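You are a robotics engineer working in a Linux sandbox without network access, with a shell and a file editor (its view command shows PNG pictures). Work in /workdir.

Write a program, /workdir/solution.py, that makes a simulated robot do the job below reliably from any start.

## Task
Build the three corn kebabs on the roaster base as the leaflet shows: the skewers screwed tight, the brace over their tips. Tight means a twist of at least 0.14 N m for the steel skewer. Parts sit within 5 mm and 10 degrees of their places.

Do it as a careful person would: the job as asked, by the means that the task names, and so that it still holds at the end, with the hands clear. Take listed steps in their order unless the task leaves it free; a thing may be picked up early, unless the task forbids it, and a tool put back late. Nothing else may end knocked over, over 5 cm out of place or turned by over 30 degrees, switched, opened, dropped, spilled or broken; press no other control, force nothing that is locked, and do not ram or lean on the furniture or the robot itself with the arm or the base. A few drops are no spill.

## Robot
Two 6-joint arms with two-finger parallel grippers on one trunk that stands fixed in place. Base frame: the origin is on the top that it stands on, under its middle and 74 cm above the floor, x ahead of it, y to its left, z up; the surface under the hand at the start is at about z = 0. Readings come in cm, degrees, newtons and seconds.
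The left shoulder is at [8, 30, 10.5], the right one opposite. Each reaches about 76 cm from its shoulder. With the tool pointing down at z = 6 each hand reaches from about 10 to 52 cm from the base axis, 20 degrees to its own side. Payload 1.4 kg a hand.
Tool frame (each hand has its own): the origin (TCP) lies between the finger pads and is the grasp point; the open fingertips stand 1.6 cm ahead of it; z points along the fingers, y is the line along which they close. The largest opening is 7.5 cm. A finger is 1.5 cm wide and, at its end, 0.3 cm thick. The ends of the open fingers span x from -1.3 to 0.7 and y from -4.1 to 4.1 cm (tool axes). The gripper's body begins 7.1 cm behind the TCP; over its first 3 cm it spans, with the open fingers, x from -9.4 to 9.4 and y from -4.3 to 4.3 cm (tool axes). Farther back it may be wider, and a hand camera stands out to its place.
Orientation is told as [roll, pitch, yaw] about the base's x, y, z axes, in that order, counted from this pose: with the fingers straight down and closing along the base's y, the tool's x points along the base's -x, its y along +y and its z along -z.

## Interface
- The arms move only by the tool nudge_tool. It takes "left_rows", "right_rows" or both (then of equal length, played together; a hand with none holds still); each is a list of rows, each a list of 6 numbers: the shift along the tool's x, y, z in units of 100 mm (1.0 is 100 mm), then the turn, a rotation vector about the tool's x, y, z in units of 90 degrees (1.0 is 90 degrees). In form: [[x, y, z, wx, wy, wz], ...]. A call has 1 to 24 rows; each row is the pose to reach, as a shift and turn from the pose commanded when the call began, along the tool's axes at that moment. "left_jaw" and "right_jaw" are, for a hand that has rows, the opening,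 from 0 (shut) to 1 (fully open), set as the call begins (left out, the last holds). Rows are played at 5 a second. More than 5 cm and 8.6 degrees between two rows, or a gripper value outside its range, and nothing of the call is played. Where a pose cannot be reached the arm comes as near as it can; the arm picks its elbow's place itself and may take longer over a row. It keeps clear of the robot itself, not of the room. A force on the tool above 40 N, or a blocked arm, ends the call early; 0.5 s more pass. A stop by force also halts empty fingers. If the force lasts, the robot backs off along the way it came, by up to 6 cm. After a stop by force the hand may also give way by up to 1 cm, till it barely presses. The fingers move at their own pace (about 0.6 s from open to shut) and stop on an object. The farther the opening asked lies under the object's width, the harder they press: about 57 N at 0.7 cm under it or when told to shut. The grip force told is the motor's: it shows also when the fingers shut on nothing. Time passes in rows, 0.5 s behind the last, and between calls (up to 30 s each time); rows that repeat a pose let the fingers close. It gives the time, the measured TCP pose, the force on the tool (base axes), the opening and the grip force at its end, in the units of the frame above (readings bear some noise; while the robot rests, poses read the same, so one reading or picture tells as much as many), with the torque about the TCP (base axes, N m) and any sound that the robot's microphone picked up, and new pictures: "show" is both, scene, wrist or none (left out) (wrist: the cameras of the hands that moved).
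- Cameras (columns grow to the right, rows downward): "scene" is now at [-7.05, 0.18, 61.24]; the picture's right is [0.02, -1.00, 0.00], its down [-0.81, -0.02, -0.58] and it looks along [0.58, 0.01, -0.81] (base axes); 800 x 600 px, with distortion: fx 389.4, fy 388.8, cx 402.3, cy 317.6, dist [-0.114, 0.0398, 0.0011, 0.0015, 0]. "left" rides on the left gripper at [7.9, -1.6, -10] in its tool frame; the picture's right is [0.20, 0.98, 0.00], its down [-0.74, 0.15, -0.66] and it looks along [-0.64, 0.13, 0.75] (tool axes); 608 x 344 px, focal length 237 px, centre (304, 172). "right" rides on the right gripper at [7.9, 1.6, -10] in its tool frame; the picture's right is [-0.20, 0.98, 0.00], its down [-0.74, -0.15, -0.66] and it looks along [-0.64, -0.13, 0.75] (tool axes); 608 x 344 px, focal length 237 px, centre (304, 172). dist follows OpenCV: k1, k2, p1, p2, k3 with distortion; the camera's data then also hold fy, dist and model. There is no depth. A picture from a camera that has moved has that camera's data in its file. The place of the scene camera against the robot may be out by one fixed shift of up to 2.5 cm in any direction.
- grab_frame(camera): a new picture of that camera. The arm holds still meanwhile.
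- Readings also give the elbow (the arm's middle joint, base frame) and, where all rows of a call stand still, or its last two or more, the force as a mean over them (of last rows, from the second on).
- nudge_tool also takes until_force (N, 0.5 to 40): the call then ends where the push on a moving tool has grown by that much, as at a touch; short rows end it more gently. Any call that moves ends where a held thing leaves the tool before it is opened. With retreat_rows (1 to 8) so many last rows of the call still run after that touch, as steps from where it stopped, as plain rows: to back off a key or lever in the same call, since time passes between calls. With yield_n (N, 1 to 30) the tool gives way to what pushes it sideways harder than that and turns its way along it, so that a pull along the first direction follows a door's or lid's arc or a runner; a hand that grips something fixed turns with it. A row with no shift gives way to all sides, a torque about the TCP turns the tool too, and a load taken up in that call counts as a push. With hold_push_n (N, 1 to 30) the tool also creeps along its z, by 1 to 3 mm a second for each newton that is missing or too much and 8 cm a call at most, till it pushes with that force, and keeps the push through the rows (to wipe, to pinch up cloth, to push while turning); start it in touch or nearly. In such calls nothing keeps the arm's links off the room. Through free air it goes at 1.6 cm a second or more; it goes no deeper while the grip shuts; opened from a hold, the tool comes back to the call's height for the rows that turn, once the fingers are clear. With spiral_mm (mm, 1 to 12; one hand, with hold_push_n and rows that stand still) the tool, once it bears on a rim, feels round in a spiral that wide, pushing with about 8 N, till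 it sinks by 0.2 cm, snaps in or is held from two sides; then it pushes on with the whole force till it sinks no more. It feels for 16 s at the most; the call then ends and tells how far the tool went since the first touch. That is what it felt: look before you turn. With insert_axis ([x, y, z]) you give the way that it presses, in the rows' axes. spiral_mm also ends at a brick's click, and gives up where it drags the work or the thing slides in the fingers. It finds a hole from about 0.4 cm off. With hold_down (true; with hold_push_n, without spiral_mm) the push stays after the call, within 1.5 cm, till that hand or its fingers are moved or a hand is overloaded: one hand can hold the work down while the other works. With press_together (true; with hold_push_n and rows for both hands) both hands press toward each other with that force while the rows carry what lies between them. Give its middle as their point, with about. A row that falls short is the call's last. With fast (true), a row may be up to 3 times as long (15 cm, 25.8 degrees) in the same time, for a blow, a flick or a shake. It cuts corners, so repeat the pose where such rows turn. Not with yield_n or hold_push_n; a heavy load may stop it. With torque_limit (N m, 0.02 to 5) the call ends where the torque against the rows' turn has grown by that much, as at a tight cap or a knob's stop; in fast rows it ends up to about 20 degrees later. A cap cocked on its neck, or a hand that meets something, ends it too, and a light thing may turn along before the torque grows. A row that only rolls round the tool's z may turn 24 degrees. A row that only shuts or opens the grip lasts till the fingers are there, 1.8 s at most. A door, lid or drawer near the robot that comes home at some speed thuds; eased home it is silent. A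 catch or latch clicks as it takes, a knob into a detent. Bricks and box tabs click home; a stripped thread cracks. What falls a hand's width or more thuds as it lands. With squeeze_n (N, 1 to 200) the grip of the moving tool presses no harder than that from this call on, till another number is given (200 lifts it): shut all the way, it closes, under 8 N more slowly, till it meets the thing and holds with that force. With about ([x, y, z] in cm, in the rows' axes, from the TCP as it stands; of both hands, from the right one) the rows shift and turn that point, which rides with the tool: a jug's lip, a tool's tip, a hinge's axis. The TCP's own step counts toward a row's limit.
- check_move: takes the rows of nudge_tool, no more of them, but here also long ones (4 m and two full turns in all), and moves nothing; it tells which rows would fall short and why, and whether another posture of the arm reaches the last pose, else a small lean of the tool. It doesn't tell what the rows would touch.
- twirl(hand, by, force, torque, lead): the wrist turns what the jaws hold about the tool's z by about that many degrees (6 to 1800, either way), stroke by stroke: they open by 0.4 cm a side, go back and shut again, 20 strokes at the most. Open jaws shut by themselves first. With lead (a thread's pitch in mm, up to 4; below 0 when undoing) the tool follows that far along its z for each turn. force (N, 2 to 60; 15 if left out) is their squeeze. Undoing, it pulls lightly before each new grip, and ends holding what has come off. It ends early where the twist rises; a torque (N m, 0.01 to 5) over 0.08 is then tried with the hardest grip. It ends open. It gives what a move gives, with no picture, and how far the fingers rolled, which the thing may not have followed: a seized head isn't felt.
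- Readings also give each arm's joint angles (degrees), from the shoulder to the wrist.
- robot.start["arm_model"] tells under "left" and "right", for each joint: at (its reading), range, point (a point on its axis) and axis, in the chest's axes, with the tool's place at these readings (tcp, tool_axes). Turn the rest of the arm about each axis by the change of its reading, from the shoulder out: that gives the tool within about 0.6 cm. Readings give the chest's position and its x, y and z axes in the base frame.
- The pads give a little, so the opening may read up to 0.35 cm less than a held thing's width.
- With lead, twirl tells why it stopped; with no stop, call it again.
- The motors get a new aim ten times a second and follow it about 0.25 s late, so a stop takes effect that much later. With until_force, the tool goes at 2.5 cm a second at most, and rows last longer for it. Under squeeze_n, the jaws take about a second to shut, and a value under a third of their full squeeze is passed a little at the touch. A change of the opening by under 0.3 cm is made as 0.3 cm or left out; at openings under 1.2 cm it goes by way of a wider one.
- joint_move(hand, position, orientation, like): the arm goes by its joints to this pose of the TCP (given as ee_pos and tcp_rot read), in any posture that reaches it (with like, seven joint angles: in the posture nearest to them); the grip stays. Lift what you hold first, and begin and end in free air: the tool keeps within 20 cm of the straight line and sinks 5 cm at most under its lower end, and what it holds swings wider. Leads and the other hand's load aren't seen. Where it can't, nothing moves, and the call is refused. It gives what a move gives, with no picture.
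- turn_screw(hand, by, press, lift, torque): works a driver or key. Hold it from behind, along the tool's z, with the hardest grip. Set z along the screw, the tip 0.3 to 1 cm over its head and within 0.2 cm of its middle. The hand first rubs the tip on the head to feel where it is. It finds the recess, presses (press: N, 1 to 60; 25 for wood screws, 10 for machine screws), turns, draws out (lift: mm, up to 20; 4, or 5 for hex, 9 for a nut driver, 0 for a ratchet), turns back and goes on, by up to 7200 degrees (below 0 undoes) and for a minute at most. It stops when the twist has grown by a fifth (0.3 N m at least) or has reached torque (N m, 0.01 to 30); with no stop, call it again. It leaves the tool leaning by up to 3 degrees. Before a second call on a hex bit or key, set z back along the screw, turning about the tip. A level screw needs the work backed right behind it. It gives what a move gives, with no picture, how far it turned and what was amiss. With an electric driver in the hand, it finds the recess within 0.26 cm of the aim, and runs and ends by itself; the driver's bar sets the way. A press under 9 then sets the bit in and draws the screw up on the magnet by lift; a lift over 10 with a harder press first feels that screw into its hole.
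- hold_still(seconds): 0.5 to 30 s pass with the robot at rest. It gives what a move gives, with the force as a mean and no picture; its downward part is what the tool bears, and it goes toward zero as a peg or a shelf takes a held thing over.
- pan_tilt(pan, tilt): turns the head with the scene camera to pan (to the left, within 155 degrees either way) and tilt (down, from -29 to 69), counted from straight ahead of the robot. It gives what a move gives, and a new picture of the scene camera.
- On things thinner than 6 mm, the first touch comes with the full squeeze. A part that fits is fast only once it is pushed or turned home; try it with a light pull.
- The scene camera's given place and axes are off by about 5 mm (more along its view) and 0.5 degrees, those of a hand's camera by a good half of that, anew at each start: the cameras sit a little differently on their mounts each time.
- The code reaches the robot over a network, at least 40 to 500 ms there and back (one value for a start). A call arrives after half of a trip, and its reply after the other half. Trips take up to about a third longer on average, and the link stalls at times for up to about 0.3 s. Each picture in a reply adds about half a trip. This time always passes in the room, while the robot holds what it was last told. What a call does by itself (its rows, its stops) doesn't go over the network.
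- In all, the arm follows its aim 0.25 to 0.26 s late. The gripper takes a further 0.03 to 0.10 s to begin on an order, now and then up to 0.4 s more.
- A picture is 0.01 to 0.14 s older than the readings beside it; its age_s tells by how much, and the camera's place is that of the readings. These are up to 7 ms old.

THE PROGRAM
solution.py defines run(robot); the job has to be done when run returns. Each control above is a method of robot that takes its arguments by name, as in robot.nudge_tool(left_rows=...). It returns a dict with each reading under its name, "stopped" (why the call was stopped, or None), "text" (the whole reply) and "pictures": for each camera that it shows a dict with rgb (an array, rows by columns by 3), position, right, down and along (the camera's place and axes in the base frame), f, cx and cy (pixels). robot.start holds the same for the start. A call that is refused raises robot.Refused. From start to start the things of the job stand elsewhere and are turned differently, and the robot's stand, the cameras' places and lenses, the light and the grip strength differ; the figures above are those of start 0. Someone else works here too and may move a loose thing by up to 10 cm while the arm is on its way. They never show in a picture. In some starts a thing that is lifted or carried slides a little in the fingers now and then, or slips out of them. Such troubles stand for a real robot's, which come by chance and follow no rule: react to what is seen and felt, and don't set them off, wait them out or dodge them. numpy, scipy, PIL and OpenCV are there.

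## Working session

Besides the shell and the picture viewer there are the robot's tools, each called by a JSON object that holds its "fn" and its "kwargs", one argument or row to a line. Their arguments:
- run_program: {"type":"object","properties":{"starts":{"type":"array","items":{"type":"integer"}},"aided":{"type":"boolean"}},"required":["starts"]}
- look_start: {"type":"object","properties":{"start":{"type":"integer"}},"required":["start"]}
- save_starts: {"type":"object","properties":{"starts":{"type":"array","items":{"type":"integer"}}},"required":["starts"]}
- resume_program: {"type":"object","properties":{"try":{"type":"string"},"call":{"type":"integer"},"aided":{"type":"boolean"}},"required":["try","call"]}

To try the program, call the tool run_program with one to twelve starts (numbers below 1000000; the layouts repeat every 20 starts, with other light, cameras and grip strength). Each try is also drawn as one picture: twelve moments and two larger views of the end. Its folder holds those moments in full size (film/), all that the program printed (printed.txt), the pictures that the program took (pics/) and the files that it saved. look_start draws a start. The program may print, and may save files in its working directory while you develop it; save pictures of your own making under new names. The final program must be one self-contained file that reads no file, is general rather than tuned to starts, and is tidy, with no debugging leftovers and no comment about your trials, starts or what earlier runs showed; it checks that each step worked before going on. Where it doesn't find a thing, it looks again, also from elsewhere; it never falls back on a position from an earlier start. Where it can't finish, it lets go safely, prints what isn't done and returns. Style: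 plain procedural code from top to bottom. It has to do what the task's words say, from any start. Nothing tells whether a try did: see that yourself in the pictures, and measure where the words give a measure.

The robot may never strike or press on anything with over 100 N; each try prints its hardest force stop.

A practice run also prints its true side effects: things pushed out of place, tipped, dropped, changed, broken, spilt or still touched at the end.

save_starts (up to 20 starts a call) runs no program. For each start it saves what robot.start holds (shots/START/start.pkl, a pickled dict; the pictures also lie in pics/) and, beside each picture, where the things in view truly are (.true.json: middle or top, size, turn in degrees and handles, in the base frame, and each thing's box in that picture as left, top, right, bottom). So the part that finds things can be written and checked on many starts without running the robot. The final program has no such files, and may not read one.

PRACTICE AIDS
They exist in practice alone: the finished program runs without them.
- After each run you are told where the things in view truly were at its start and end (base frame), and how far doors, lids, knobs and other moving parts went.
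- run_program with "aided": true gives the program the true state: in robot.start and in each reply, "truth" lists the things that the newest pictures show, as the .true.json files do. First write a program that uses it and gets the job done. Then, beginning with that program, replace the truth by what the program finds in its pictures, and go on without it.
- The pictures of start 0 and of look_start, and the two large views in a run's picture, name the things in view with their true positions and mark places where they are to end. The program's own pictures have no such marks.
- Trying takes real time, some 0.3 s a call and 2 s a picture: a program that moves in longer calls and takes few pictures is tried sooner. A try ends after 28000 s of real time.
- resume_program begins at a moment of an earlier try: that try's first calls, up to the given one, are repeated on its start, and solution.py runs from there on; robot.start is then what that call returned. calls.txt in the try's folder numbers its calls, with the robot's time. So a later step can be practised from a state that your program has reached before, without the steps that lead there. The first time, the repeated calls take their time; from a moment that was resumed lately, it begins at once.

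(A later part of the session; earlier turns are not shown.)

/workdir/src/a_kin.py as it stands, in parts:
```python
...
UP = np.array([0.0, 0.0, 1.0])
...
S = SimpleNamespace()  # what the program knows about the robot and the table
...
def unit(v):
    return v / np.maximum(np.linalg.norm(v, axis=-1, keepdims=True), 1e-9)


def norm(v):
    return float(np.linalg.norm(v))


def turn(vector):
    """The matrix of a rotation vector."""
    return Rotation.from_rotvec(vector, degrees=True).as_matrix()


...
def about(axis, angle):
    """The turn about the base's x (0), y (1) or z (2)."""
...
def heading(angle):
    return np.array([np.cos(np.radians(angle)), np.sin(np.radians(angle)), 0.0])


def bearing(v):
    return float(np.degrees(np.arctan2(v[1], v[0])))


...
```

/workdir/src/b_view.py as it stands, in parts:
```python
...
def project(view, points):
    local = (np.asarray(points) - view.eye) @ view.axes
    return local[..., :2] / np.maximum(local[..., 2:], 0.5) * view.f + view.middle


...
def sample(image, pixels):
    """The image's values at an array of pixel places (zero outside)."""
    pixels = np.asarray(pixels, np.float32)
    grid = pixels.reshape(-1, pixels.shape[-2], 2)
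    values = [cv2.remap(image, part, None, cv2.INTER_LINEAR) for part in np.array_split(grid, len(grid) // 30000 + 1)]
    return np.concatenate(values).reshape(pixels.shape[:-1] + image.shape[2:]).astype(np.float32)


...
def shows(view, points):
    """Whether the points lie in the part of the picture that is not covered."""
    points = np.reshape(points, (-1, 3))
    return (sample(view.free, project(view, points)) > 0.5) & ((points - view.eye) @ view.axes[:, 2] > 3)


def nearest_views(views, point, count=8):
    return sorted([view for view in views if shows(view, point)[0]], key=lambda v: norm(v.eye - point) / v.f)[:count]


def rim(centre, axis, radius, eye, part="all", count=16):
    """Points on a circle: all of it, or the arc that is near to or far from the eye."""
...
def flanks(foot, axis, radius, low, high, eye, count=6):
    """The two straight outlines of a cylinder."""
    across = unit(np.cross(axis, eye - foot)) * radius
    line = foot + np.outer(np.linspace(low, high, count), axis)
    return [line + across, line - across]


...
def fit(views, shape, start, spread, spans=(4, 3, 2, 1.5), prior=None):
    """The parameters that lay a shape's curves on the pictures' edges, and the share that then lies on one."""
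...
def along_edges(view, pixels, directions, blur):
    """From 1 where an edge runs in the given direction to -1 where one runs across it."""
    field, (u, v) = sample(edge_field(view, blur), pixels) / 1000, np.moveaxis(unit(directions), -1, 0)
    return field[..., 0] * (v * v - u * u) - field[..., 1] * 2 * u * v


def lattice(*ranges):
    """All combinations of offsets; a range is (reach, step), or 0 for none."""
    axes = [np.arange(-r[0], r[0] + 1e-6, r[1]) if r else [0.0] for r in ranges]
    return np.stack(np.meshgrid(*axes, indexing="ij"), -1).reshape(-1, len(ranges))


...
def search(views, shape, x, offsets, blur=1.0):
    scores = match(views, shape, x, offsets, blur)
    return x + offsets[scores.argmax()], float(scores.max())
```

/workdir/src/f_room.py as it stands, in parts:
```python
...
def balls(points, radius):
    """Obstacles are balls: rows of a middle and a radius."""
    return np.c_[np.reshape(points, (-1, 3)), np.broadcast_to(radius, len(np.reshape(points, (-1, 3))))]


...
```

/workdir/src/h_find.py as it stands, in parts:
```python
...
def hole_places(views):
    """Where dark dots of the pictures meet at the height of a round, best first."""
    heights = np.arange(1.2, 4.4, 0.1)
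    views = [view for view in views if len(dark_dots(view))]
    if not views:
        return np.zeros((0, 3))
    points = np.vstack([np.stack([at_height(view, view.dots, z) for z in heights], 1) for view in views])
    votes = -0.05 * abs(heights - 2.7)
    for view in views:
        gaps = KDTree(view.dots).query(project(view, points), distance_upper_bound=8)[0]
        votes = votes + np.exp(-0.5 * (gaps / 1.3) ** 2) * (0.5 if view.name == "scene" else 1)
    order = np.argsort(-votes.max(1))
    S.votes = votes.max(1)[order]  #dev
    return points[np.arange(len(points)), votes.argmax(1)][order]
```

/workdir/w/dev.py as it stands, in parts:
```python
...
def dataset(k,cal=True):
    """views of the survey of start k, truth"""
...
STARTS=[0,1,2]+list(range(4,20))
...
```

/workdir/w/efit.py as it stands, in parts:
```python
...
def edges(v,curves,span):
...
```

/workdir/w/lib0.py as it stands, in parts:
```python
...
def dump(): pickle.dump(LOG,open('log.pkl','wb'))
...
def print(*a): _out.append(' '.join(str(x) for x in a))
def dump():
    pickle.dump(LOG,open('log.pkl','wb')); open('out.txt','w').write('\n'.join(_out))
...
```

View /workdir/w/o.png

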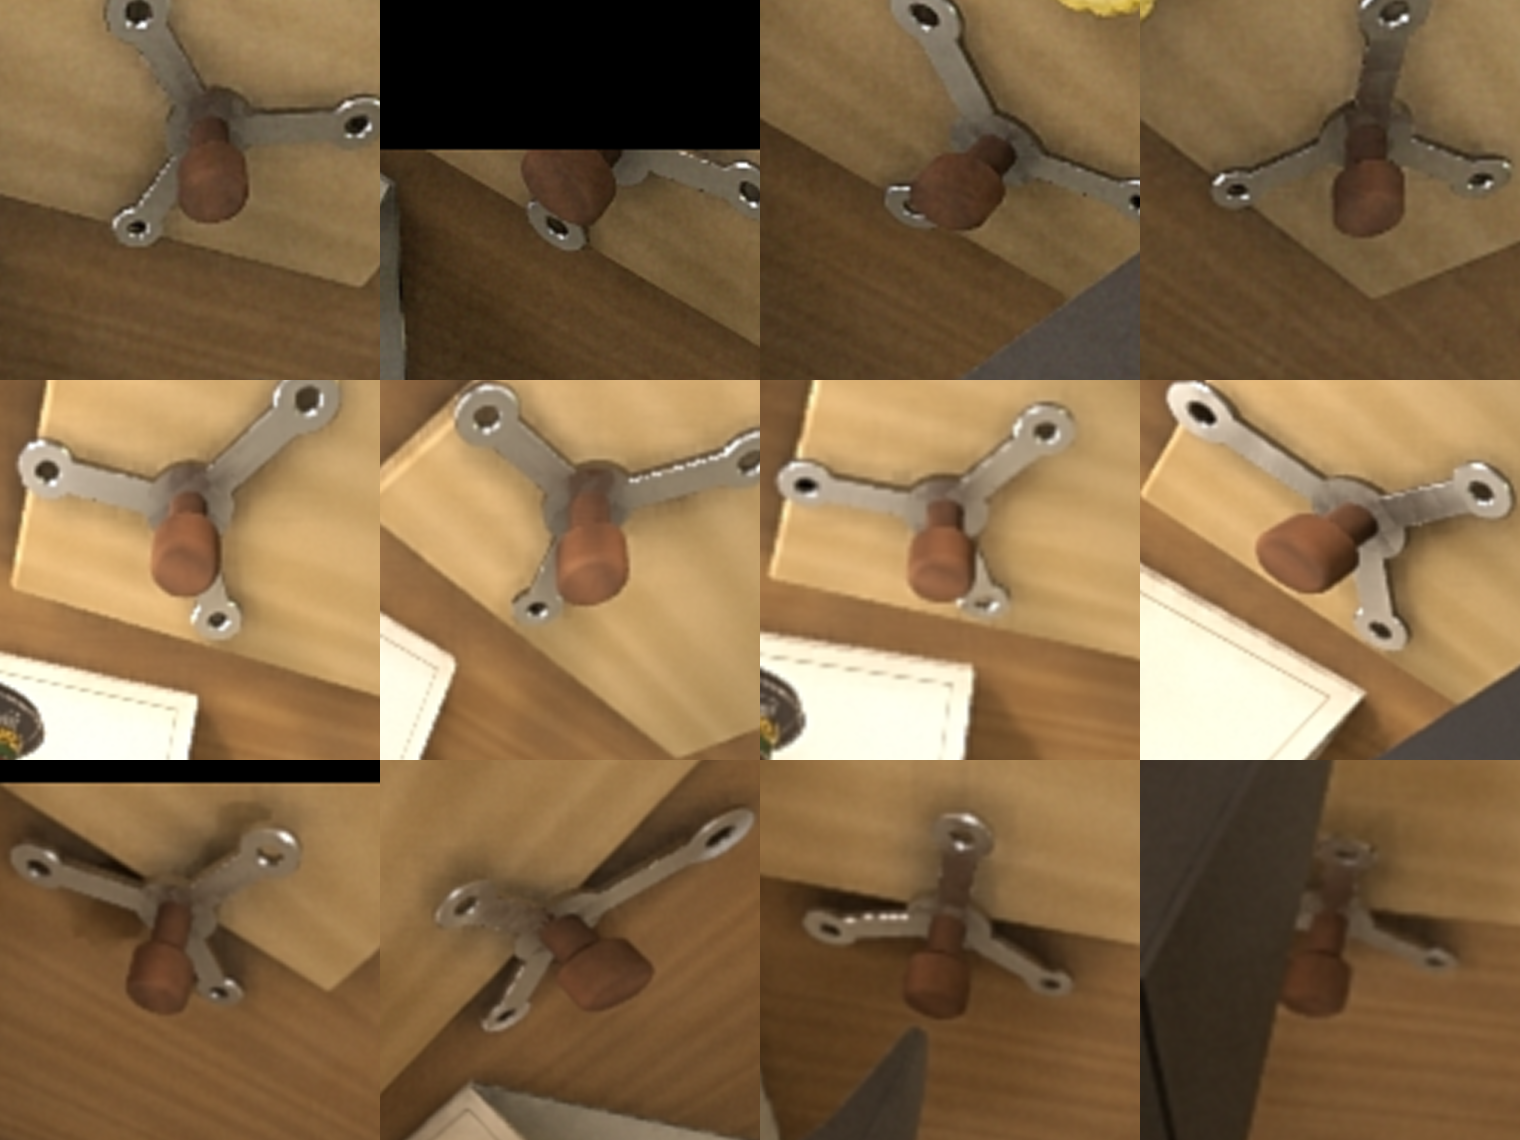

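```bash
cd /workdir && cat > src/e_shapes.py <<'E'

# ---------------------------------------------------------------- the parts' shapes
# A part's place is six numbers: the middle of its underside, its lean toward x and y, and its yaw.

BOARD = 1.2
BASE_RADIUS, RIM_TOP, STUD_CIRCLE, BOSS_TOP, STUD_TOP = 9.95, 1.8, 5.2, 1.27, 2.25
SKEWER, NUT_RADIUS, NUT_HEIGHT, ROD = 13.5, 1.27, 1.95, 0.23
PLATE, KNOB_RADIUS, KNOB_LOW, KNOB_TOP = 0.35, 1.2, 2.3, 4.0
ROUNDS = {"corn": (2.2, 2.2), "zucchini": (1.92, 1.8), "sausage": (1.53, 2.0)}  # radius and height
HOLE = 0.32
LAYERS = ("corn", "zucchini", "sausage", "corn")


def axes_of(x):
    return turn([-x[4], x[3], 0]) @ about(2, x[5])


def axis_of(x):
    angle = np.hypot(x[3], x[4]) / 180
    return np.array([*np.radians(x[3:5]) * np.sinc(angle), np.cos(np.pi * angle)])


def place_of(point, axes):
    x = np.r_[point, unit(axes[:2, 2]) * np.degrees(np.arccos(np.clip(axes[2, 2], -1, 1))), 0]
    return np.r_[x[:5], bearing(axes_of(x).T @ axes[:, 0])]


def arc(radius, first=-180, last=165, count=24):
    return radius * np.array([heading(angle) for angle in np.linspace(first, last, count)])


def cylinder(foot, axis, radius, height, eye):
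    return [rim(foot + axis * height, axis, radius, eye, "far"), rim(foot, axis, radius, eye, "near"),
            *flanks(foot, axis, radius, 0.2, height - 0.2, eye, 4)]


def rod_shape(x, view, low=NUT_HEIGHT + 1.2):
    axis = axis_of(x)
    across, taper = unit(np.cross(axis, view.eye - x[:3])), np.linspace(0.15, 0.9, 4)[:, None]
    tip = [x[:3] + axis * (SKEWER - 0.8 + 0.8 * taper) + side * across * (ROD - 0.15 * taper) for side in (1, -1)]
    return flanks(x[:3], axis, ROD, low, SKEWER - 1, view.eye, 16) + tip


def skewer_shape(x, view):
    return cylinder(x[:3], axis_of(x), NUT_RADIUS, NUT_HEIGHT, view.eye) + rod_shape(x, view)


def studs(x):
    return np.array([x[:3] + STUD_CIRCLE * heading(x[5] + 120 * k) for k in range(3)])


def base_shape(x, view):
    top, eye = x[:3] + RIM_TOP * UP, view.eye
    curves = [rim(top, UP, BASE_RADIUS, eye, "far", 40), rim(top, UP, 9.5, eye, "all", 30)]
    for foot in studs(x):
        curves += [rim(foot + BOSS_TOP * UP, UP, 1.4, eye, "all", 12), rim(foot + 0.5 * UP, UP, 1.4, eye, "near", 10),
                   rim(foot + STUD_TOP * UP, UP, 0.3, eye, "far", 6), *flanks(foot, UP, 0.3, 1.5, 2.1, eye, 3)]
    return curves


def round_shape(kind):
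    radius, height = ROUNDS[kind]

    def shape(x, view):
        foot, axis = x[:3], axis_of(x)
        if (view.eye - foot) @ axis < height / 2:
            foot, axis = foot + height * axis, -axis
        face = foot + height * axis
        return [*cylinder(foot, axis, radius, height, view.eye), rim(face, axis, radius, view.eye, "near"),
                rim(face, axis, HOLE, view.eye, "all", 10)]
    return shape


BRACE_ARM = [arc(1.05, -135, 135, 12) + [STUD_CIRCLE, 0, 0], arc(0.4, -180, 150, 12) + [STUD_CIRCLE, 0, 0],
             np.linspace([1.9, 0.6, 0], [4.1, 0.6, 0], 6), np.linspace([1.9, -0.6, 0], [4.1, -0.6, 0], 6)]
BRACE_PLATE = [curve @ about(2, 120 * k) + PLATE * UP for k in range(3) for curve in BRACE_ARM]


def brace_shape(x, view):
    axes = axes_of(x)
    knob = flanks(x[:3], axes[:, 2], KNOB_RADIUS, KNOB_LOW + 0.2, KNOB_TOP - 0.5, view.eye)
    return [x[:3] + curve @ axes.T for curve in BRACE_PLATE] + knob


SHAPES = {"skewer": skewer_shape, "brace": brace_shape, **{kind: round_shape(kind) for kind in ROUNDS}}
E
python3 - <<'E'
s=open('/workdir/src/h_find.py').read()
s=s.replace("heights = np.arange(1.2, 4.4, 0.1)","heights = np.arange(0.3, 4.4, 0.1)")
s=s[:s.index("    order = np.argsort(-votes.max(1))")]
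s+='''    return peaks(points[np.arange(len(points)), votes.argmax(1)], votes.max(1), 1.2, 1.6, 50)


def peaks(points, scores, apart, least, most):
    """The best points, each some way from the better ones."""
    found = []
    while len(found) < most and scores.max() > least:
        found.append(points[scores.argmax()])
        scores = np.where(np.linalg.norm(points - found[-1], axis=1) < apart, -np.inf, scores)
    return found


def best_turn(views, pivot, curves, turns):
    """With which of the turns about a pivot these curves best lie along edges, and how well."""
    points, tangents = np.vstack(curves), np.vstack([np.gradient(curve, axis=0) for curve in curves])
    points, tangents = pivot + points @ turns.transpose(0, 2, 1), tangents @ turns.transpose(0, 2, 1)
    scores = lie_along(views, points, tangents, 1.3)
    return turns[scores.argmax()], scores.max()


def flank_colour(views, kind, x):
    """How much redder than green, and how much greener than blue, a round's side is."""
    radius, height = ROUNDS[kind]
    points = [rim(x[:3] + axis_of(x) * height / 2, axis_of(x), radius, view.eye, "near")[4:-4] for view in views]
    colours = np.vstack([sample(view.image, project(view, ring)) for view, ring in zip(views, points)]) + 5
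    return np.median(np.log(colours[:, :2] / colours[:, 1:]), axis=0)


def round_at(views, hole):
    """The round whose hole lies here, if there is one."""
    leans = np.vstack([lattice(0, 0, 0, (40, 8), (40, 8), 0), np.c_[np.zeros((24, 3)), arc(90)]])
    turns, guesses = np.array([axes_of(x) for x in leans]), []
    for kind, (radius, height) in ROUNDS.items():
        axes, score = best_turn(views, hole, [arc(radius)], turns)
        if score > 0.1:
            x, share = fit(views, SHAPES[kind], place_of(hole - height * axes[:, 2], axes), [0.3] * 3 + [8, 8, 0], (3, 2, 1.5))
            guesses.append((kind, x, score, share, flank_colour(views, kind, x)))
    return guesses
'''
open('/workdir/src/h_find.py','w').write(s)
s=open('/workdir/src/b_view.py').read()
s=s.replace('''def lattice(*ranges):''','''def lie_along(views, points, tangents, blur):
    """How well each row of points, with its tangents, lies along the pictures' edges."""
    total = 0
    for view in views:
        pixels = project(view, points)
        total = total + along_edges(view, pixels, project(view, points + 0.05 * tangents) - pixels, blur).mean(-1)
    return total / max(len(views), 1)


def lattice(*ranges):''')
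open('/workdir/src/b_view.py','w').write(s)
E
cat > w/t9.py <<'E'
exec(open('w/dev.py').read())
for k in map(int,sys.argv[1:]):
    V,T=dataset(k);t0=time.process_time();H=hole_places(V);print('start',k,len(H))
    for h in H:
        t=min(T,key=lambda t:norm(h-t['centre']));d=norm(h-t['centre'])
        G=round_at(nearest_views(V,h,6),h)
        if G or d<2: print(' ',h,(t['name'][:5],t.get('tilt')) if d<2 else '-',*['|%s %.2f %.2f %s t%.0f'%(g[0][0],g[2],g[3],g[4],norm(g[1][3:5])) for g in G])
    print(time.process_time()-t0)
E
python3 w/t9.py 0 7 9
```

```text
start 0 41
  [40.93 32.37  1.6 ] - |c 0.13 0.28 [0.24 0.48] t34 |z 0.15 0.31 [0.24 0.47] t32 |s 0.19 0.35 [0.24 0.47] t23
  [ 44.55 -19.92   2.5 ] ('zucch', 21) |c 0.43 0.60 [-0.13  0.8 ] t25 |z 0.56 0.90 [-0.11  0.79] t21 |s 0.44 0.60 [-0.12  0.76] t13
  [42.9  23.63  1.6 ] - |c 0.18 0.26 [0.23 0.46] t34 |z 0.20 0.25 [0.24 0.47] t28 |s 0.26 0.34 [0.24 0.47] t20
  [33.25 39.15  2.9 ] ('corn ', 25) |c 0.41 0.67 [0.2  0.69] t27 |z 0.40 0.67 [0.21 0.84] t20 |s 0.31 0.53 [0.2  0.87] t9
  [30.63 25.72  3.4 ] ('corn ', 0) |c 0.33 0.67 [0.24 1.04] t2 |z 0.24 0.63 [0.21 0.87] t20 |s 0.15 0.56 [0.16 0.63] t40
  [ 50.61 -12.61   3.6 ] - |c 0.15 0.44 [0.1  0.16] t36 |z 0.15 0.45 [0.1  0.14] t57 |s 0.15 0.45 [0.09 0.15] t17
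  [49.48 29.71  1.6 ] - |s 0.14 0.37 [0.32 0.44] t18
  [50.51 -9.55  3.7 ] - |c 0.18 0.44 [0.12 0.15] t34 |z 0.15 0.40 [0.1  0.16] t39 |s 0.15 0.42 [0.1  0.15] t48
  [ 30.46 -26.62   3.2 ] ('sausa', 0) |c 0.18 0.37 [0.1  0.29] t40 |z 0.21 0.45 [0.45 0.47] t21 |s 0.52 0.83 [0.66 0.56] t3
  [ 38.31 -12.68   2.6 ] ('sausa', 37) |c 0.10 0.24 [0.5 0.3] t92 |z 0.16 0.44 [0.47 0.35] t40 |s 0.45 0.77 [0.71 0.37] t37
  [23.54 39.95  2.8 ] ('corn ', 18) |c 0.37 0.66 [0.21 0.88] t22 |z 0.31 0.58 [0.2  0.86] t16 |s 0.21 0.51 [0.2  0.81] t9
  [17.08 22.61  2.2 ] ('corn ', 0) |c 0.44 0.68 [0.19 1.  ] t5 |z 0.31 0.53 [0.17 0.81] t9 |s 0.20 0.49 [0.14 0.63] t39
  [21.54 14.77  3.4 ] ('corn ', 0) |c 0.43 0.67 [0.21 1.01] t1 |z 0.33 0.59 [0.19 0.9 ] t12 |s 0.18 0.54 [0.18 0.81] t18
  [15.32 30.54  2.2 ] ('corn ', 0) |c 0.42 0.65 [0.2 0.9] t4 |z 0.34 0.64 [0.16 0.89] t18 |s 0.21 0.49 [0.11 0.55] t37
  [ 44.36 -29.04   2.5 ] ('zucch', 30) |c 0.51 0.59 [-0.11  0.69] t31 |z 0.64 0.87 [-0.11  0.67] t29 |s 0.55 0.54 [-0.12  0.69] t21
  [ 24.81 -19.44   3.1 ] ('zucch', 0) |c 0.42 0.55 [0.03 0.8 ] t17 |z 0.69 0.91 [-0.09  0.95] t2 |s 0.43 0.45 [-0.05  0.26] t27
  [25.8  37.99  1.4 ] - |s 0.11 0.17 [0.23 0.45] t89
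  [ 12.81 -19.93   2.1 ] ('sausa', 0) |c 0.27 0.42 [0.28 0.4 ] t44 |z 0.32 0.37 [0.29 0.41] t38 |s 0.56 0.82 [0.82 0.72] t1
  [61.92 -6.6   3.2 ] - |c 0.11 0.37 [0.09 0.15] t35 |z 0.10 0.40 [0.09 0.16] t33
  [ 38.36 -26.22   3.4 ] - |s 0.22 0.46 [0.22 0.37] t11
  [ 43.5 -18.4   0.4] - |c 0.18 0.37 [0.18 0.33] t43 |z 0.19 0.31 [0.18 0.33] t42 |s 0.18 0.45 [0.17 0.33] t47
  [ 44.27 -21.75   0.4 ] - |c 0.12 0.33 [0.14 0.32] t50
  [60.14 -5.59  4.3 ] - |c 0.13 0.22 [0.09 0.15] t44 |z 0.12 0.22 [0.09 0.15] t42 |s 0.11 0.38 [0.1  0.16] t37
  [ 41.2  -13.49   1.  ] - |s 0.10 0.27 [0.28 0.41] t89
  [ 38.44 -44.32   3.3 ] - |c 0.15 0.41 [0.27 0.13] t40 |z 0.15 0.41 [0.29 0.13] t40 |s 0.18 0.49 [0.38 0.18] t88
  [63.02 -4.98  2.9 ] - |c 0.14 0.24 [0.09 0.17] t48 |z 0.15 0.34 [0.09 0.15] t46 |s 0.15 0.27 [0.09 0.16] t49
  [62.03  0.93  3.5 ] - |c 0.24 0.18 [0.11 0.17] t36 |z 0.24 0.24 [0.12 0.18] t37 |s 0.23 0.33 [0.11 0.17] t31
  [61.9  -3.66  3.4 ] - |c 0.15 0.24 [0.1  0.18] t41 |z 0.15 0.31 [0.09 0.15] t46 |s 0.14 0.29 [0.09 0.16] t43
  [63.59 -6.92  1.4 ] - |c 0.21 0.29 [0.09 0.15] t36 |z 0.21 0.31 [0.09 0.15] t38 |s 0.21 0.31 [0.1  0.15] t35
  [ 38.03 -18.35   3.4 ] - |c 0.11 0.43 [0.2  0.34] t39 |z 0.12 0.38 [0.15 0.3 ] t90 |s 0.22 0.47 [0.21 0.36] t11
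  [60.12 -8.98  4.3 ] - |c 0.13 0.31 [0.09 0.15] t39 |z 0.12 0.35 [0.09 0.15] t40 |s 0.11 0.28 [0.09 0.15] t34
  [ 39.07 -34.24   3.  ] - |s 0.18 0.38 [0.2  0.32] t10
  [ 27.61 -46.12   1.2 ] - |c 0.11 0.37 [0.27 0.4 ] t37 |z 0.12 0.39 [0.27 0.41] t37 |s 0.14 0.45 [0.23 0.14] t41
  [60.33 -0.39  4.3 ] - |c 0.21 0.22 [0.12 0.18] t42 |z 0.21 0.23 [0.12 0.18] t40 |s 0.22 0.21 [0.11 0.18] t42
  [62.55 -0.42  3.2 ] - |c 0.22 0.37 [0.12 0.17] t25 |z 0.21 0.34 [0.12 0.17] t25 |s 0.20 0.36 [0.12 0.17] t27
  [61.5   5.73  2.1 ] - |c 0.12 0.35 [0.12 0.17] t38 |z 0.13 0.24 [0.12 0.18] t45 |s 0.13 0.24 [0.12 0.18] t42
  [65.14 -6.82  0.3 ] - |c 0.19 0.24 [0.09 0.15] t36 |z 0.19 0.21 [0.09 0.15] t39 |s 0.20 0.19 [0.1  0.15] t40
4.597295748
start 7 25
  [39.02  9.29  3.3 ] ('corn ', 0) |c 0.42 0.67 [0.2  0.84] t3 |z 0.35 0.64 [0.17 0.82] t9 |s 0.21 0.44 [0.14 0.54] t40
  [46.74 24.3   1.4 ] - |c 0.18 0.29 [0.22 0.42] t32 |z 0.18 0.31 [0.22 0.43] t28 |s 0.21 0.39 [0.22 0.43] t20
  [34.25 19.92  3.4 ] ('corn ', 0) |c 0.36 0.59 [0.24 0.95] t2 |z 0.31 0.55 [0.22 0.96] t8 |s 0.19 0.40 [0.17 0.66] t33
  [32.96 26.27  3.4 ] ('corn ', 0) |c 0.39 0.58 [0.22 0.96] t1 |z 0.33 0.57 [0.17 0.88] t9 |s 0.17 0.41 [0.15 0.71] t33
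  [30.88 37.19  2.1 ] ('corn ', 0) |c 0.49 0.62 [0.19 0.81] t1 |z 0.35 0.55 [0.13 0.8 ] t14 |s 0.19 0.42 [0.15 0.62] t22
  [ 52.04 -36.35   1.9 ] ('sausa', 0) |c 0.24 0.52 [0.61 0.38] t16 |z 0.36 0.57 [0.61 0.36] t12 |s 0.61 0.96 [0.62 0.33] t1
  [ 33.95 -22.85   3.1 ] ('zucch', 0) |c 0.41 0.52 [-0.01  0.69] t13 |z 0.60 0.89 [-0.09  0.73] t3 |s 0.37 0.47 [-0.13  0.4 ] t24
  [ 55.94 -14.43   3.6 ] - |c 0.16 0.42 [0.09 0.14] t38 |z 0.16 0.45 [0.11 0.13] t57 |s 0.18 0.53 [0.08 0.12] t20
  [40.46 30.9   1.6 ] - |z 0.11 0.29 [0.23 0.43] t42 |s 0.19 0.32 [0.23 0.43] t43
  [ 34.78 -32.07   3.4 ] ('sausa', 0) |c 0.16 0.37 [0.07 0.23] t45 |z 0.23 0.45 [0.57 0.47] t19 |s 0.51 0.89 [0.59 0.48] t3
  [18.72 17.94  2.2 ] ('corn ', 0) |c 0.46 0.65 [0.21 0.9 ] t4 |z 0.38 0.51 [0.17 0.78] t5 |s 0.20 0.46 [0.12 0.56] t32
  [ 55.83 -11.3    3.6 ] - |c 0.14 0.37 [0.11 0.15] t84 |z 0.13 0.39 [0.09 0.13] t57 |s 0.15 0.49 [0.08 0.12] t18
  [ 27.74 -27.62   3.2 ] ('zucch', 0) |c 0.34 0.50 [0.03 0.43] t11 |z 0.58 0.86 [-0.05  0.72] t2 |s 0.33 0.49 [-0.02  0.13] t33
  [19.27 28.71  2.1 ] ('corn ', 0) |c 0.52 0.58 [0.18 0.88] t2 |z 0.38 0.55 [0.15 0.8 ] t12 |s 0.23 0.44 [0.13 0.6 ] t29
  [ 23.19 -21.31   3.  ] ('zucch', 0) |c 0.43 0.46 [0.01 0.69] t19 |z 0.69 0.81 [-0.16  0.89] t2 |s 0.34 0.32 [-0.04  0.13] t27
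  [49.38 32.91  1.4 ] - |c 0.14 0.30 [0.32 0.46] t32 |z 0.16 0.30 [0.32 0.44] t26 |s 0.19 0.35 [0.32 0.43] t22
  [ 42.32 -23.76   3.5 ] - |z 0.11 0.41 [0.07 0.14] t88 |s 0.14 0.38 [0.03 0.16] t89
  [ 43.48 -49.72   3.  ] - |c 0.17 0.42 [0.3  0.18] t44 |z 0.18 0.51 [0.35 0.16] t41 |s 0.16 0.48 [0.4 0.2] t91
  [ 49.71 -57.78   2.4 ] - |c 0.21 0.51 [0.11 0.03] t36 |z 0.20 0.48 [0.06 0.01] t34 |s 0.20 0.48 [0.25 0.11] t22
  [ 28.47 -25.6    2.6 ] - |s 0.12 0.29 [0.08 0.25] t97
  [ 43.1  -39.21   3.8 ] - |s 0.13 0.37 [0.13 0.2 ] t17
  [42.01 -5.32  0.4 ] - |s 0.14 0.22 [0.05 0.01] t42
  [ 42.75 -31.51   3.3 ] - |s 0.13 0.44 [0.15 0.27] t18
3.161370615
start 9 24
  [ 52.7  -29.95   1.8 ] ('zucch', 0) |c 0.43 0.58 [-0.02  0.84] t7 |z 0.63 0.91 [-0.01  0.91] t1 |s 0.47 0.43 [0.   0.83] t16
  [40.62 25.57  1.7 ] - |c 0.19 0.22 [0.17 0.37] t34 |z 0.20 0.28 [0.17 0.37] t29 |s 0.27 0.29 [0.17 0.37] t23
  [55.43 -6.07  3.6 ] - |c 0.18 0.40 [0.04 0.14] t42 |z 0.18 0.36 [0.04 0.13] t37 |s 0.20 0.50 [0.03 0.1 ] t39
  [ 34.33 -21.07   3.2 ] ('sausa', 0) |c 0.17 0.38 [0.25 0.34] t24 |z 0.29 0.45 [0.51 0.48] t18 |s 0.60 0.87 [0.58 0.5 ] t1
  [40.67 34.62  1.6 ] - |c 0.14 0.28 [0.16 0.39] t31 |z 0.16 0.26 [0.15 0.38] t28 |s 0.21 0.29 [0.15 0.37] t23
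  [34.36 30.07  3.5 ] ('corn ', 0) |c 0.42 0.65 [0.19 1.04] t2 |z 0.38 0.60 [0.17 0.94] t5 |s 0.26 0.50 [0.14 0.72] t24
  [33.75 46.27  2.1 ] ('corn ', 0) |c 0.49 0.64 [0.23 1.03] t1 |z 0.44 0.56 [0.2  1.03] t5 |s 0.31 0.47 [0.11 0.6 ] t36
  [45.25 40.82  3.4 ] ('corn ', 0) |c 0.47 0.70 [0.17 0.73] t3 |z 0.47 0.63 [0.18 0.84] t7 |s 0.34 0.54 [0.16 0.8 ] t23
  [ 26.01 -37.61   2.1 ] ('sausa', 0) |c 0.21 0.41 [0.25 0.38] t43 |z 0.31 0.46 [0.49 0.46] t22 |s 0.66 0.88 [0.74 0.58] t3
  [35.44 -9.72  3.2 ] ('sausa', 0) |c 0.13 0.38 [0.31 0.38] t24 |z 0.24 0.46 [0.72 0.56] t17 |s 0.53 0.90 [0.75 0.56] t2
  [55.19 -9.14  3.7 ] - |c 0.19 0.42 [0.05 0.14] t38 |z 0.17 0.37 [0.05 0.14] t36 |s 0.17 0.44 [0.03 0.11] t24
  [18.52 23.65  2.2 ] ('corn ', 0) |c 0.42 0.65 [0.21 0.87] t1 |z 0.30 0.55 [0.18 0.75] t16 |s 0.15 0.43 [0.12 0.6 ] t33
  [48.42 30.06  1.7 ] - |c 0.14 0.35 [0.2  0.36] t28 |z 0.15 0.32 [0.19 0.37] t25 |s 0.19 0.39 [0.19 0.37] t22
  [ 33.85 -28.34   3.  ] ('zucch', 0) |c 0.42 0.57 [-0.04  0.72] t11 |z 0.64 0.87 [-0.13  0.89] t2 |s 0.35 0.41 [-0.   0.1] t34
  [ 23.96 -22.47   3.  ] ('zucch', 0) |c 0.45 0.54 [0.01 0.62] t16 |z 0.72 0.84 [-0.18  0.83] t2 |s 0.33 0.44 [-0.03  0.27] t30
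  [19.57 43.62  2.2 ] ('corn ', 0) |c 0.45 0.68 [0.24 0.99] t4 |z 0.40 0.65 [0.21 0.92] t5 |s 0.28 0.54 [0.13 0.7 ] t23
  [18.77 32.26  2.2 ] ('corn ', 0) |c 0.58 0.73 [0.22 0.95] t3 |z 0.46 0.57 [0.17 0.91] t21 |s 0.25 0.48 [0.11 0.62] t31
  [ 43.5  -39.74   2.9 ] - |c 0.14 0.40 [0.23 0.13] t22 |z 0.15 0.35 [0.26 0.17] t14 |s 0.15 0.27 [0.27 0.31] t53
  [ 42.31 -20.96   3.4 ] - |z 0.11 0.33 [0.15 0.32] t90 |s 0.31 0.45 [0.14 0.3 ] t13
  [60.58 -8.24  2.7 ] - |c 0.13 0.28 [0.07 0.14] t91 |z 0.13 0.28 [0.1  0.18] t56
  [ 42.25 -13.16   3.5 ] - |z 0.11 0.28 [0.08 0.12] t90 |s 0.21 0.37 [0.14 0.29] t18
  [ 42.44 -28.84   3.6 ] - |z 0.11 0.35 [0.16 0.32] t91 |s 0.23 0.38 [0.14 0.27] t14
  [ 32.63 -42.63   0.7 ] - |c 0.25 0.40 [0.09 0.09] t92 |z 0.28 0.20 [0.25 0.38] t94 |s 0.34 0.25 [0.24 0.39] t94
3.3948993460000008
```

```bash
cd /workdir && cat > w/t9.py <<'E'
exec(open('w/dev.py').read())
def tint(rgb): return np.log((rgb[...,:2]+5.)/(rgb[...,1:]+5.))
out=[];R={k:[] for k in ROUNDS}
for k in STARTS:
    V,T=dataset(k);H=hole_places(V)
    for v in V:
        P=lattice((20,2),(50,2),0)+[30,0,.5];P=P[shows(v,P)];v.wood=np.median(tint(sample(v.image,project(v,P))),0)
    W={n:np.median([v.wood for v in V if v.name==n],0) for n in S.fault};print(k,W,np.std([v.wood for v in V if v.name=='left'],0))
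    for t in T:
        kind=t['name'].split()[0]
        if kind not in ROUNDS or t.get('tilt',1)!=0 : continue
        r,hh=ROUNDS[kind];c=np.array(t['centre']);vs=nearest_views(V,c,6)
        x,sh=fit(vs,SHAPES[kind],np.r_[c-hh/2*UP,0,0,0],[.3]*3+[8,8,0])
        cols=[tint(sample(v.image,project(v,rim(x[:3]+UP*hh/2,UP,r,v.eye,'near')[4:-4]))) for v in vs]
        def shape(y,view):
            f=y[:3];face=f+y[3]*UP
            return [rim(face,UP,y[4],view.eye,'far'),rim(face,UP,y[5],view.eye,'near'),rim(f,UP,y[6],view.eye,'near'),*flanks(f,UP,y[7],.3,hh-.3,view.eye,4),rim(face,UP,y[8],view.eye,'all',10)]
        y,s2=fit(vs,shape,np.r_[x[:3],hh,r,r,r,r,.32],[.3,.3,.3,.01,.2,.2,.2,.2,.1])
        R[kind].append(np.r_[np.median(np.vstack(cols),0),np.median(np.vstack([c_-W[v.name] for c_,v in zip(cols,vs)]),0),sh,norm(x[3:5]),x[:3]+hh/2*UP-c,y[2]+hh/2-c[2],y[4:]])
for kind,a in R.items(): print(kind,len(a));print(np.percentile(a,[0,5,50,95,100],axis=0))
E
python3 w/t9.py
```

```text
0 {'left': array([0.28, 0.47], dtype=float32), 'right': array([0.23, 0.37], dtype=float32), 'scene': array([0.19, 0.4 ], dtype=float32)} [0.05 0.07]
1 {'left': array([0.22, 0.39], dtype=float32), 'right': array([0.1 , 0.27], dtype=float32), 'scene': array([0.21, 0.34], dtype=float32)} [0.02 0.06]
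2 {'left': array([0.2 , 0.41], dtype=float32), 'right': array([0.19, 0.3 ], dtype=float32), 'scene': array([0.25, 0.37], dtype=float32)} [0.04 0.07]
4 {'left': array([0.19, 0.38], dtype=float32), 'right': array([0.14, 0.3 ], dtype=float32), 'scene': array([0.28, 0.4 ], dtype=float32)} [0.03 0.07]
5 {'left': array([0.21, 0.39], dtype=float32), 'right': array([0.23, 0.33], dtype=float32), 'scene': array([0.26, 0.38], dtype=float32)} [0.06 0.07]
6 {'left': array([0.21, 0.4 ], dtype=float32), 'right': array([0.23, 0.37], dtype=float32), 'scene': array([0.2 , 0.36], dtype=float32)} [0.02 0.05]
7 {'left': array([0.27, 0.44], dtype=float32), 'right': array([0.16, 0.29], dtype=float32), 'scene': array([0.24, 0.4 ], dtype=float32)} [0.08 0.1 ]
8 {'left': array([0.25, 0.47], dtype=float32), 'right': array([0.22, 0.37], dtype=float32), 'scene': array([0.24, 0.43], dtype=float32)} [0.04 0.05]
9 {'left': array([0.18, 0.39], dtype=float32), 'right': array([0.22, 0.35], dtype=float32), 'scene': array([0.23, 0.38], dtype=float32)} [0.03 0.05]
10 {'left': array([0.21, 0.41], dtype=float32), 'right': array([0.25, 0.39], dtype=float32), 'scene': array([0.23, 0.4 ], dtype=float32)} [0.02 0.04]
11 {'left': array([0.22, 0.39], dtype=float32), 'right': array([0.2 , 0.32], dtype=float32), 'scene': array([0.19, 0.34], dtype=float32)} [0.04 0.08]
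12 {'left': array([0.31, 0.5 ], dtype=float32), 'right': array([0.29, 0.4 ], dtype=float32), 'scene': array([0.2 , 0.41], dtype=float32)} [0.06 0.09]
13 {'left': array([0.19, 0.39], dtype=float32), 'right': array([0.19, 0.26], dtype=float32), 'scene': array([0.19, 0.28], dtype=float32)} [0.03 0.08]
14 {'left': array([0.22, 0.4 ], dtype=float32), 'right': array([0.29, 0.37], dtype=float32), 'scene': array([0.27, 0.36], dtype=float32)} [0.02 0.06]
15 {'left': array([0.31, 0.48], dtype=float32), 'right': array([0.22, 0.39], dtype=float32), 'scene': array([0.27, 0.43], dtype=float32)} [0.05 0.06]
16 {'left': array([0.18, 0.39], dtype=float32), 'right': array([0.19, 0.32], dtype=float32), 'scene': array([0.2 , 0.34], dtype=float32)} [0.02 0.05]
17 {'left': array([0.19, 0.39], dtype=float32), 'right': array([0.14, 0.25], dtype=float32), 'scene': array([0.15, 0.28], dtype=float32)} [0.05 0.08]
18 {'left': array([0.2 , 0.39], dtype=float32), 'right': array([0.23, 0.36], dtype=float32), 'scene': array([0.25, 0.38], dtype=float32)} [0.03 0.04]
19 {'left': array([0.21, 0.41], dtype=float32), 'right': array([0.19, 0.25], dtype=float32), 'scene': array([0.2 , 0.27], dtype=float32)} [0.07 0.13]
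corn 103
[[ 0.04  0.34 -0.17 -0.05  0.2   0.15 -0.25 -0.28 -0.34 -0.4   2.12  2.27  1.95  2.18  0.14]
 [ 0.12  0.63 -0.08  0.24  0.56  0.85 -0.16 -0.21 -0.22 -0.2   2.14  2.35  2.04  2.29  0.3 ]
 [ 0.2   0.95 -0.01  0.55  0.64  2.56 -0.02  0.02 -0.04 -0.04  2.17  2.4   2.12  2.32  0.32]
 [ 0.26  1.1   0.02  0.66  0.73  4.78  0.16  0.16  0.09  0.09  2.21  2.44  2.19  2.34  0.35]
 [ 0.29  1.14  0.06  0.72  0.78  6.1   0.31  0.32  0.22  0.21  2.28  2.48  2.31  2.35  0.35]]
zucchini 44
[[-0.29  0.5  -0.45  0.23  0.75  0.76 -0.13 -0.36 -0.09 -0.08  1.84  1.85  1.6   1.8   0.28]
 [-0.25  0.68 -0.44  0.38  0.79  1.18 -0.09 -0.17 -0.08 -0.06  1.85  1.86  1.91  1.81  0.29]
 [-0.12  0.88 -0.32  0.54  0.88  2.13 -0.04 -0.02  0.03  0.06  1.87  1.89  1.94  1.86  0.32]
 [-0.01  1.07 -0.23  0.7   0.94  3.02  0.05  0.09  0.13  0.17  1.93  1.92  1.96  1.9   0.33]
 [ 0.    1.15 -0.21  0.76  0.97  3.1   0.1   0.16  0.16  0.19  1.95  1.96  1.98  1.93  0.34]]
sausage 50
[[ 0.29  0.29  0.1   0.    0.72  0.18 -0.15 -0.33 -0.11 -0.13  1.41  1.45  1.41  1.36  0.27]
 [ 0.54  0.33  0.34  0.07  0.77  0.71 -0.12 -0.19 -0.09 -0.08  1.42  1.46  1.47  1.41  0.27]
 [ 0.7   0.53  0.48  0.18  0.86  1.93 -0.04  0.    0.02  0.05  1.47  1.48  1.53  1.54  0.32]
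 [ 0.83  0.72  0.59  0.32  0.94  2.89  0.07  0.13  0.12  0.15  1.6   1.54  1.56  1.59  0.34]
 [ 0.89  0.76  0.69  0.35  0.96  3.1   0.11  0.15  0.17  0.17  1.61  1.56  1.59  1.64  0.35]]
```

```bash
cd /workdir && python3 - <<'E'
s=open('/workdir/src/e_shapes.py').read()
s=s.replace('''ROUNDS = {"corn": (2.2, 2.2), "zucchini": (1.92, 1.8), "sausage": (1.53, 2.0)}  # radius and height''',
'''ROUNDS = {"corn": (2.3, 2.2), "zucchini": (1.92, 1.8), "sausage": (1.53, 2.0)}  # radius and height''')
s=s.replace('''def cylinder(foot, axis, radius, height, eye):
    return [rim(foot + axis * height, axis, radius, eye, "far"), rim(foot, axis, radius, eye, "near"),''','''def cylinder(foot, axis, radius, height, eye, bevel=0.0):
    return [rim(foot + axis * height, axis, radius - bevel, eye, "far"), rim(foot, axis, radius - bevel, eye, "near"),''')
s=s.replace('''        return [*cylinder(foot, axis, radius, height, view.eye), rim(face, axis, radius, view.eye, "near"),
                rim(face, axis, HOLE, view.eye, "all", 10)]
''','''        curves = cylinder(foot, axis, radius, height, view.eye, 0.15 if kind == "corn" else 0)
        curves.append(rim(face, axis, HOLE, view.eye, "all", 10))
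        return curves if kind == "corn" else curves + [rim(face, axis, radius - 0.04, view.eye, "near")]
''')
open('/workdir/src/e_shapes.py','w').write(s)
s=open('/workdir/src/h_find.py').read()
s=s[:s.index("def flank_colour")]
s+='''def has_colour(kind, rgb):
    """Whether these colours are those of the side of such a round."""
    red, green = np.moveaxis(np.log((rgb[..., :2] + 5) / (rgb[..., 1:] + 5)), -1, 0)
    return {"corn": (red > 0.05) & (red < 0.36) & (green > 0.5 + 0.5 * red), "zucchini": (red < 0.06) & (green > 0.35),
            "sausage": red > 0.42}[kind]


def colour_places(views, kind):
    """Where most pictures show the colour of such a round."""
    points = lattice((30, 0.6), (72, 0.6), 0) + [35, 0, ROUNDS[kind][0] + 0.4]
    votes, seen = np.zeros(len(points)), np.zeros(len(points))
    for view in views:
        coloured = cv2.blur(has_colour(kind, view.image + np.float32(0)).astype(np.float32), (7, 7))
        visible = shows(view, points)
        votes, seen = votes + visible * sample(coloured, project(view, points)), seen + visible
    return peaks(points, votes / (seen + 1), 3, 0.3, 12)


def likeness(views, kind, x, share):
    """Above 1 if a shape that was fitted with this share of edges truly is such a part."""
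    if kind not in ROUNDS:
        return share / 0.5
    (radius, height), axis = ROUNDS[kind], axis_of(x)
    sides = [rim(x[:3] + axis * height / 2, axis, radius, view.eye, "near")[3:-3] for view in views]
    coloured = np.concatenate([has_colour(kind, sample(view.image, project(view, side)))[shows(view, side)]
                               for view, side in zip(views, sides)])
    return min(share / 0.5, coloured.sum() / (len(coloured) + 1) / 0.3)


def part_at(views, kind, x):
    """Fits a part to the pictures, beginning at the place x."""
    spread = [0.3] * 3 + {"skewer": [2, 2, 0], "brace": [5, 5, 5]}.get(kind, [8, 8, 0])
    x, share = fit(views, SHAPES[kind], x, spread, (3, 2, 1.5, 1.5))
    return SimpleNamespace(kind=kind, x=x, share=share, likeness=likeness(views, kind, x, share))


def middle(part):
    return part.x[:3] + axis_of(part.x) * (ROUNDS[part.kind][1] / 2 if part.kind in ROUNDS else 1)


def add_best(parts, guesses):
    """Adds the best of the guesses, if it is good and nothing else lies there."""
    guesses = [guess for guess in guesses if guess.likeness > 1]
    if guesses:
        best = max(guesses, key=lambda guess: guess.share)
        if all(norm(middle(best) - middle(part)) > 2.5 for part in parts):
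            parts.append(best)


def find_rounds(views, holes, parts):
    """Rounds that lie on a face show their hole; those on their side are found by their colour."""
    turns = np.array([axes_of(x) for x in lattice(0, 0, 0, (40, 8), (40, 8), 0)])
    for hole in holes:
        near, guesses = nearest_views(views, hole, 6), []
        for kind, (radius, height) in ROUNDS.items():
            axes, score = best_turn(near, hole, [arc(min(radius, 2.15))], turns)
            if score > 0.2:
                guesses.append(part_at(near, kind, place_of(hole - height * axes[:, 2], axes)))
        add_best(parts, guesses)
    offsets = lattice((1.2, 0.2), (1.2, 0.2), (0.8, 0.2), 0, 0, 0)
    for kind, (radius, height) in ROUNDS.items():
        for point in colour_places(views, kind) if count(parts, kind) < 3 * LAYERS.count(kind) else []:
            if all(norm(point - middle(part)) > 3.2 for part in parts):
                near = nearest_views(views, point, 6)
                tries = [search(near, SHAPES[kind], np.r_[point - axis * height / 2, 90 * axis], offsets)
                         for axis in arc(1, 0, 165, 12)]
                add_best(parts, [part_at(near, kind, max(tries, key=lambda found: found[1])[0])])


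def find_brace(views, holes, parts):
    """Any hole that is not a round's may be one of the brace's three."""
    turns = np.array([axes_of(x) for x in lattice(0, 0, 0, (16, 8), (16, 8), (178, 4))])
    curves, guesses = [curve - [STUD_CIRCLE, 0, PLATE] for curve in BRACE_PLATE], []
    for hole in [hole for hole in holes if all(norm(hole - middle(part)) > 2 for part in parts)][:16]:
        axes, score = best_turn(nearest_views(views, hole, 6), hole, curves, turns)
        if score > 0.12:
            x = place_of(hole - axes @ [STUD_CIRCLE, 0, PLATE], axes)
            guesses.append(part_at(nearest_views(views, x[:3]), "brace", x))
    add_best(parts, guesses)


def find_skewers(views, parts):
    """Skewers that stand show as upright lines in all pictures."""
    feet = lattice((30, 0.3), (66, 0.3), 0) + [35, 0, 0]
    votes, seen = np.zeros(len(feet)), np.zeros(len(feet))
    for view in views:
        visible = shows(view, feet + 5 * UP)
        if visible.any():
            votes[visible] += lie_along([view], feet[visible, None] + np.outer([4.5, 7, 9.5, 12], UP), UP, 2)
        seen += visible
    for foot in peaks(feet, votes / (seen + 3), 2, 0.12, 10):
        near = nearest_views(views, foot + 4 * UP)
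        x, _ = search(near, skewer_shape, np.r_[foot + 0.7 * UP, 0, 0, 0], lattice((0.4, 0.1), (0.4, 0.1), (1, 0.2), 0, 0, 0))
        add_best(parts, [part_at(near, "skewer", x)])


def count(parts, kind):
    return sum(part.kind == kind for part in parts)


def find_parts(views):
    parts, holes = [], hole_places(views)
    find_skewers(views, parts)
    find_rounds(views, holes, parts)
    find_brace(views, holes, parts)
    return parts


def find_base(views):
    """The big dark dish, or None."""
    middles, ring = lattice((22, 0.8), (36, 0.8), 0) + [36, 0, RIM_TOP], arc(9.7)
    scores = lie_along(views, middles[:, None] + ring, np.cross(UP, ring), 2.5)
    guesses = []
    for point in peaks(middles, scores, 4, 0, 3):
        near = nearest_views(views, point, 10)
        x, _ = search(near, lambda x, view: base_shape(x, view)[:2], np.r_[point[:2], np.zeros(4)],
                      lattice((0.8, 0.1), (0.8, 0.1), 0, 0, 0, 0))
        bosses = [arc(1.4) + [STUD_CIRCLE, 0, BOSS_TOP]]
        axes, _ = best_turn(near, x[:3], [bosses[0] @ about(2, 120 * k) for k in range(3)],
                            np.array([about(2, yaw) for yaw in range(-60, 60, 2)]))
        guesses.append(fit(near, base_shape, place_of(x[:3], axes), [0.3, 0.3, 0.1, 0, 0, 3]))
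    x, share = max(guesses, key=lambda guess: guess[1], default=(None, 0))
    S.share = [g[1] for g in guesses]  #dev
    return x if share > 0.3 else None


def find_leaflet():
    """Balls that fill the leaflet, which is the steep plane on which most of the spots above the table lie."""
    spots, chance = S.spots[S.spots[:, 2] > 2], np.random.default_rng(0)
    corners = spots[chance.integers(len(spots), size=(500, 3))]
    normals = unit(np.cross(corners[:, 1] - corners[:, 0], corners[:, 2] - corners[:, 0]))
    on_plane = abs(np.einsum("nij,nj->ni", spots - corners[:, :1], normals)) < 0.3
    spots = spots[on_plane[(on_plane.sum(1) * (abs(abs(normals[:, 2]) - 0.4) < 0.35)).argmax()]]
    normal = np.linalg.svd(spots - spots.mean(0), full_matrices=False)[2][2]
    normal *= np.sign(normal[2])
    across = unit(np.cross(UP, normal))
    slope, spread = np.cross(normal, across), (spots - spots.mean(0)) @ across
    foot = spots.mean(0) - slope * spots[:, 2].mean() / slope[2] + across * (spread.min() + spread.max()) / 2
    grid = lattice((22, 2), (16, 2), 0) + [0, 16, -1.5]
    return balls(foot + grid @ [across, slope, normal], 2.0)
'''
open('/workdir/src/h_find.py','w').write(s)
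E
cat > w/t9.py <<'E'
exec(open('w/dev.py').read())
for k in map(int,sys.argv[1:]):
    V,T=dataset(k);t0=time.process_time();b=find_base(V);t1=time.process_time();P=find_parts(V);L=find_leaflet()
    print('start',k,'cpu %.1f %.1f'%(t1-t0,time.process_time()-t1),'base',b,np.round(S.share,2),b[:2]-T[0]['centre'][:2],b[5]-T[0]['yaw']-90,{n:count(P,n) for n in SHAPES})
    pickle.dump((b,P,L),open('w/cal/P%d.pkl'%k,'wb'))
    for p in P:
        c=p.x[:3]+axis_of(p.x)*{'skewer':6.75,'brace':2}.get(p.kind,ROUNDS.get(p.kind,(0,0))[1]/2)
        t=min(T,key=lambda t:norm(c-t['centre']));d=c-t['centre']
        if p.likeness<1.2 or (norm(d)>.35 and p.kind!='brace') or abs(t.get('tilt',0)-norm(p.x[3:5]))>4 or p.kind=='brace': print('   ',p.kind,p.x,'%.2f %.2f'%(p.share,p.likeness),t['name'],t.get('tilt'),d)
E
export OMP_NUM_THREADS=1; (python3 w/t9.py 0 1 2 4 5 6 7 8 9 > w/a1.txt 2>&1 &) ; python3 w/t9.py 10 11 12 13 14 15 16 17 18 19 > w/a2.txt; sleep 3; cat w/a1.txt w/a2.txt
```

```text
Traceback (most recent call last):
  File "/workdir/w/t9.py", line 3, in <module>
    V,T=dataset(k);t0=time.process_time();b=find_base(V);t1=time.process_time();P=find_parts(V);L=find_leaflet()
                                                                                  ~~~~~~~~~~^^^
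  File "/workdir/src/h_find.py", line 159, in find_parts
    find_skewers(views, parts)
    ~~~~~~~~~~~~^^^^^^^^^^^^^^
  File "/workdir/src/h_find.py", line 143, in find_skewers
    visible = shows(view, feet + 5 * UP)
  File "/workdir/src/b_view.py", line 115, in shows
    return (sample(view.free, project(view, points)) > 0.5) & ((points - view.eye) @ view.axes[:, 2] > 3)
            ~~~~~~^^^^^^^^^^^^^^^^^^^^^^^^^^^^^^^^^^
  File "/workdir/src/b_view.py", line 58, in sample
    values = [cv2.remap(image, part, None, cv2.INTER_LINEAR) for part in np.array_split(grid, len(grid) // 30000 + 1)]
              ~~~~~~~~~^^^^^^^^^^^^^^^^^^^^^^^^^^^^^^^^^^^^^
cv2.error: OpenCV(4.12.0) /io/opencv/modules/imgproc/src/imgwarp.cpp:1713: error: (-215:Assertion failed) dst.cols < SHRT_MAX && dst.rows < SHRT_MAX && src.cols < SHRT_MAX && src.rows < SHRT_MAX in function 'remap'
Traceback (most recent call last):
  File "/workdir/w/t9.py", line 3, in <module>
    V,T=dataset(k);t0=time.process_time();b=find_base(V);t1=time.process_time();P=find_parts(V);L=find_leaflet()
                                                                                  ~~~~~~~~~~^^^
  File "/workdir/src/h_find.py", line 159, in find_parts
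    find_skewers(views, parts)
    ~~~~~~~~~~~~^^^^^^^^^^^^^^
  File "/workdir/src/h_find.py", line 143, in find_skewers
    visible = shows(view, feet + 5 * UP)
  File "/workdir/src/b_view.py", line 115, in shows
    return (sample(view.free, project(view, points)) > 0.5) & ((points - view.eye) @ view.axes[:, 2] > 3)
            ~~~~~~^^^^^^^^^^^^^^^^^^^^^^^^^^^^^^^^^^
  File "/workdir/src/b_view.py", line 58, in sample
    values = [cv2.remap(image, part, None, cv2.INTER_LINEAR) for part in np.array_split(grid, len(grid) // 30000 + 1)]
              ~~~~~~~~~^^^^^^^^^^^^^^^^^^^^^^^^^^^^^^^^^^^^^
cv2.error: OpenCV(4.12.0) /io/opencv/modules/imgproc/src/imgwarp.cpp:1713: error: (-215:Assertion failed) dst.cols < SHRT_MAX && dst.rows < SHRT_MAX && src.cols < SHRT_MAX && src.rows < SHRT_MAX in function 'remap'
```

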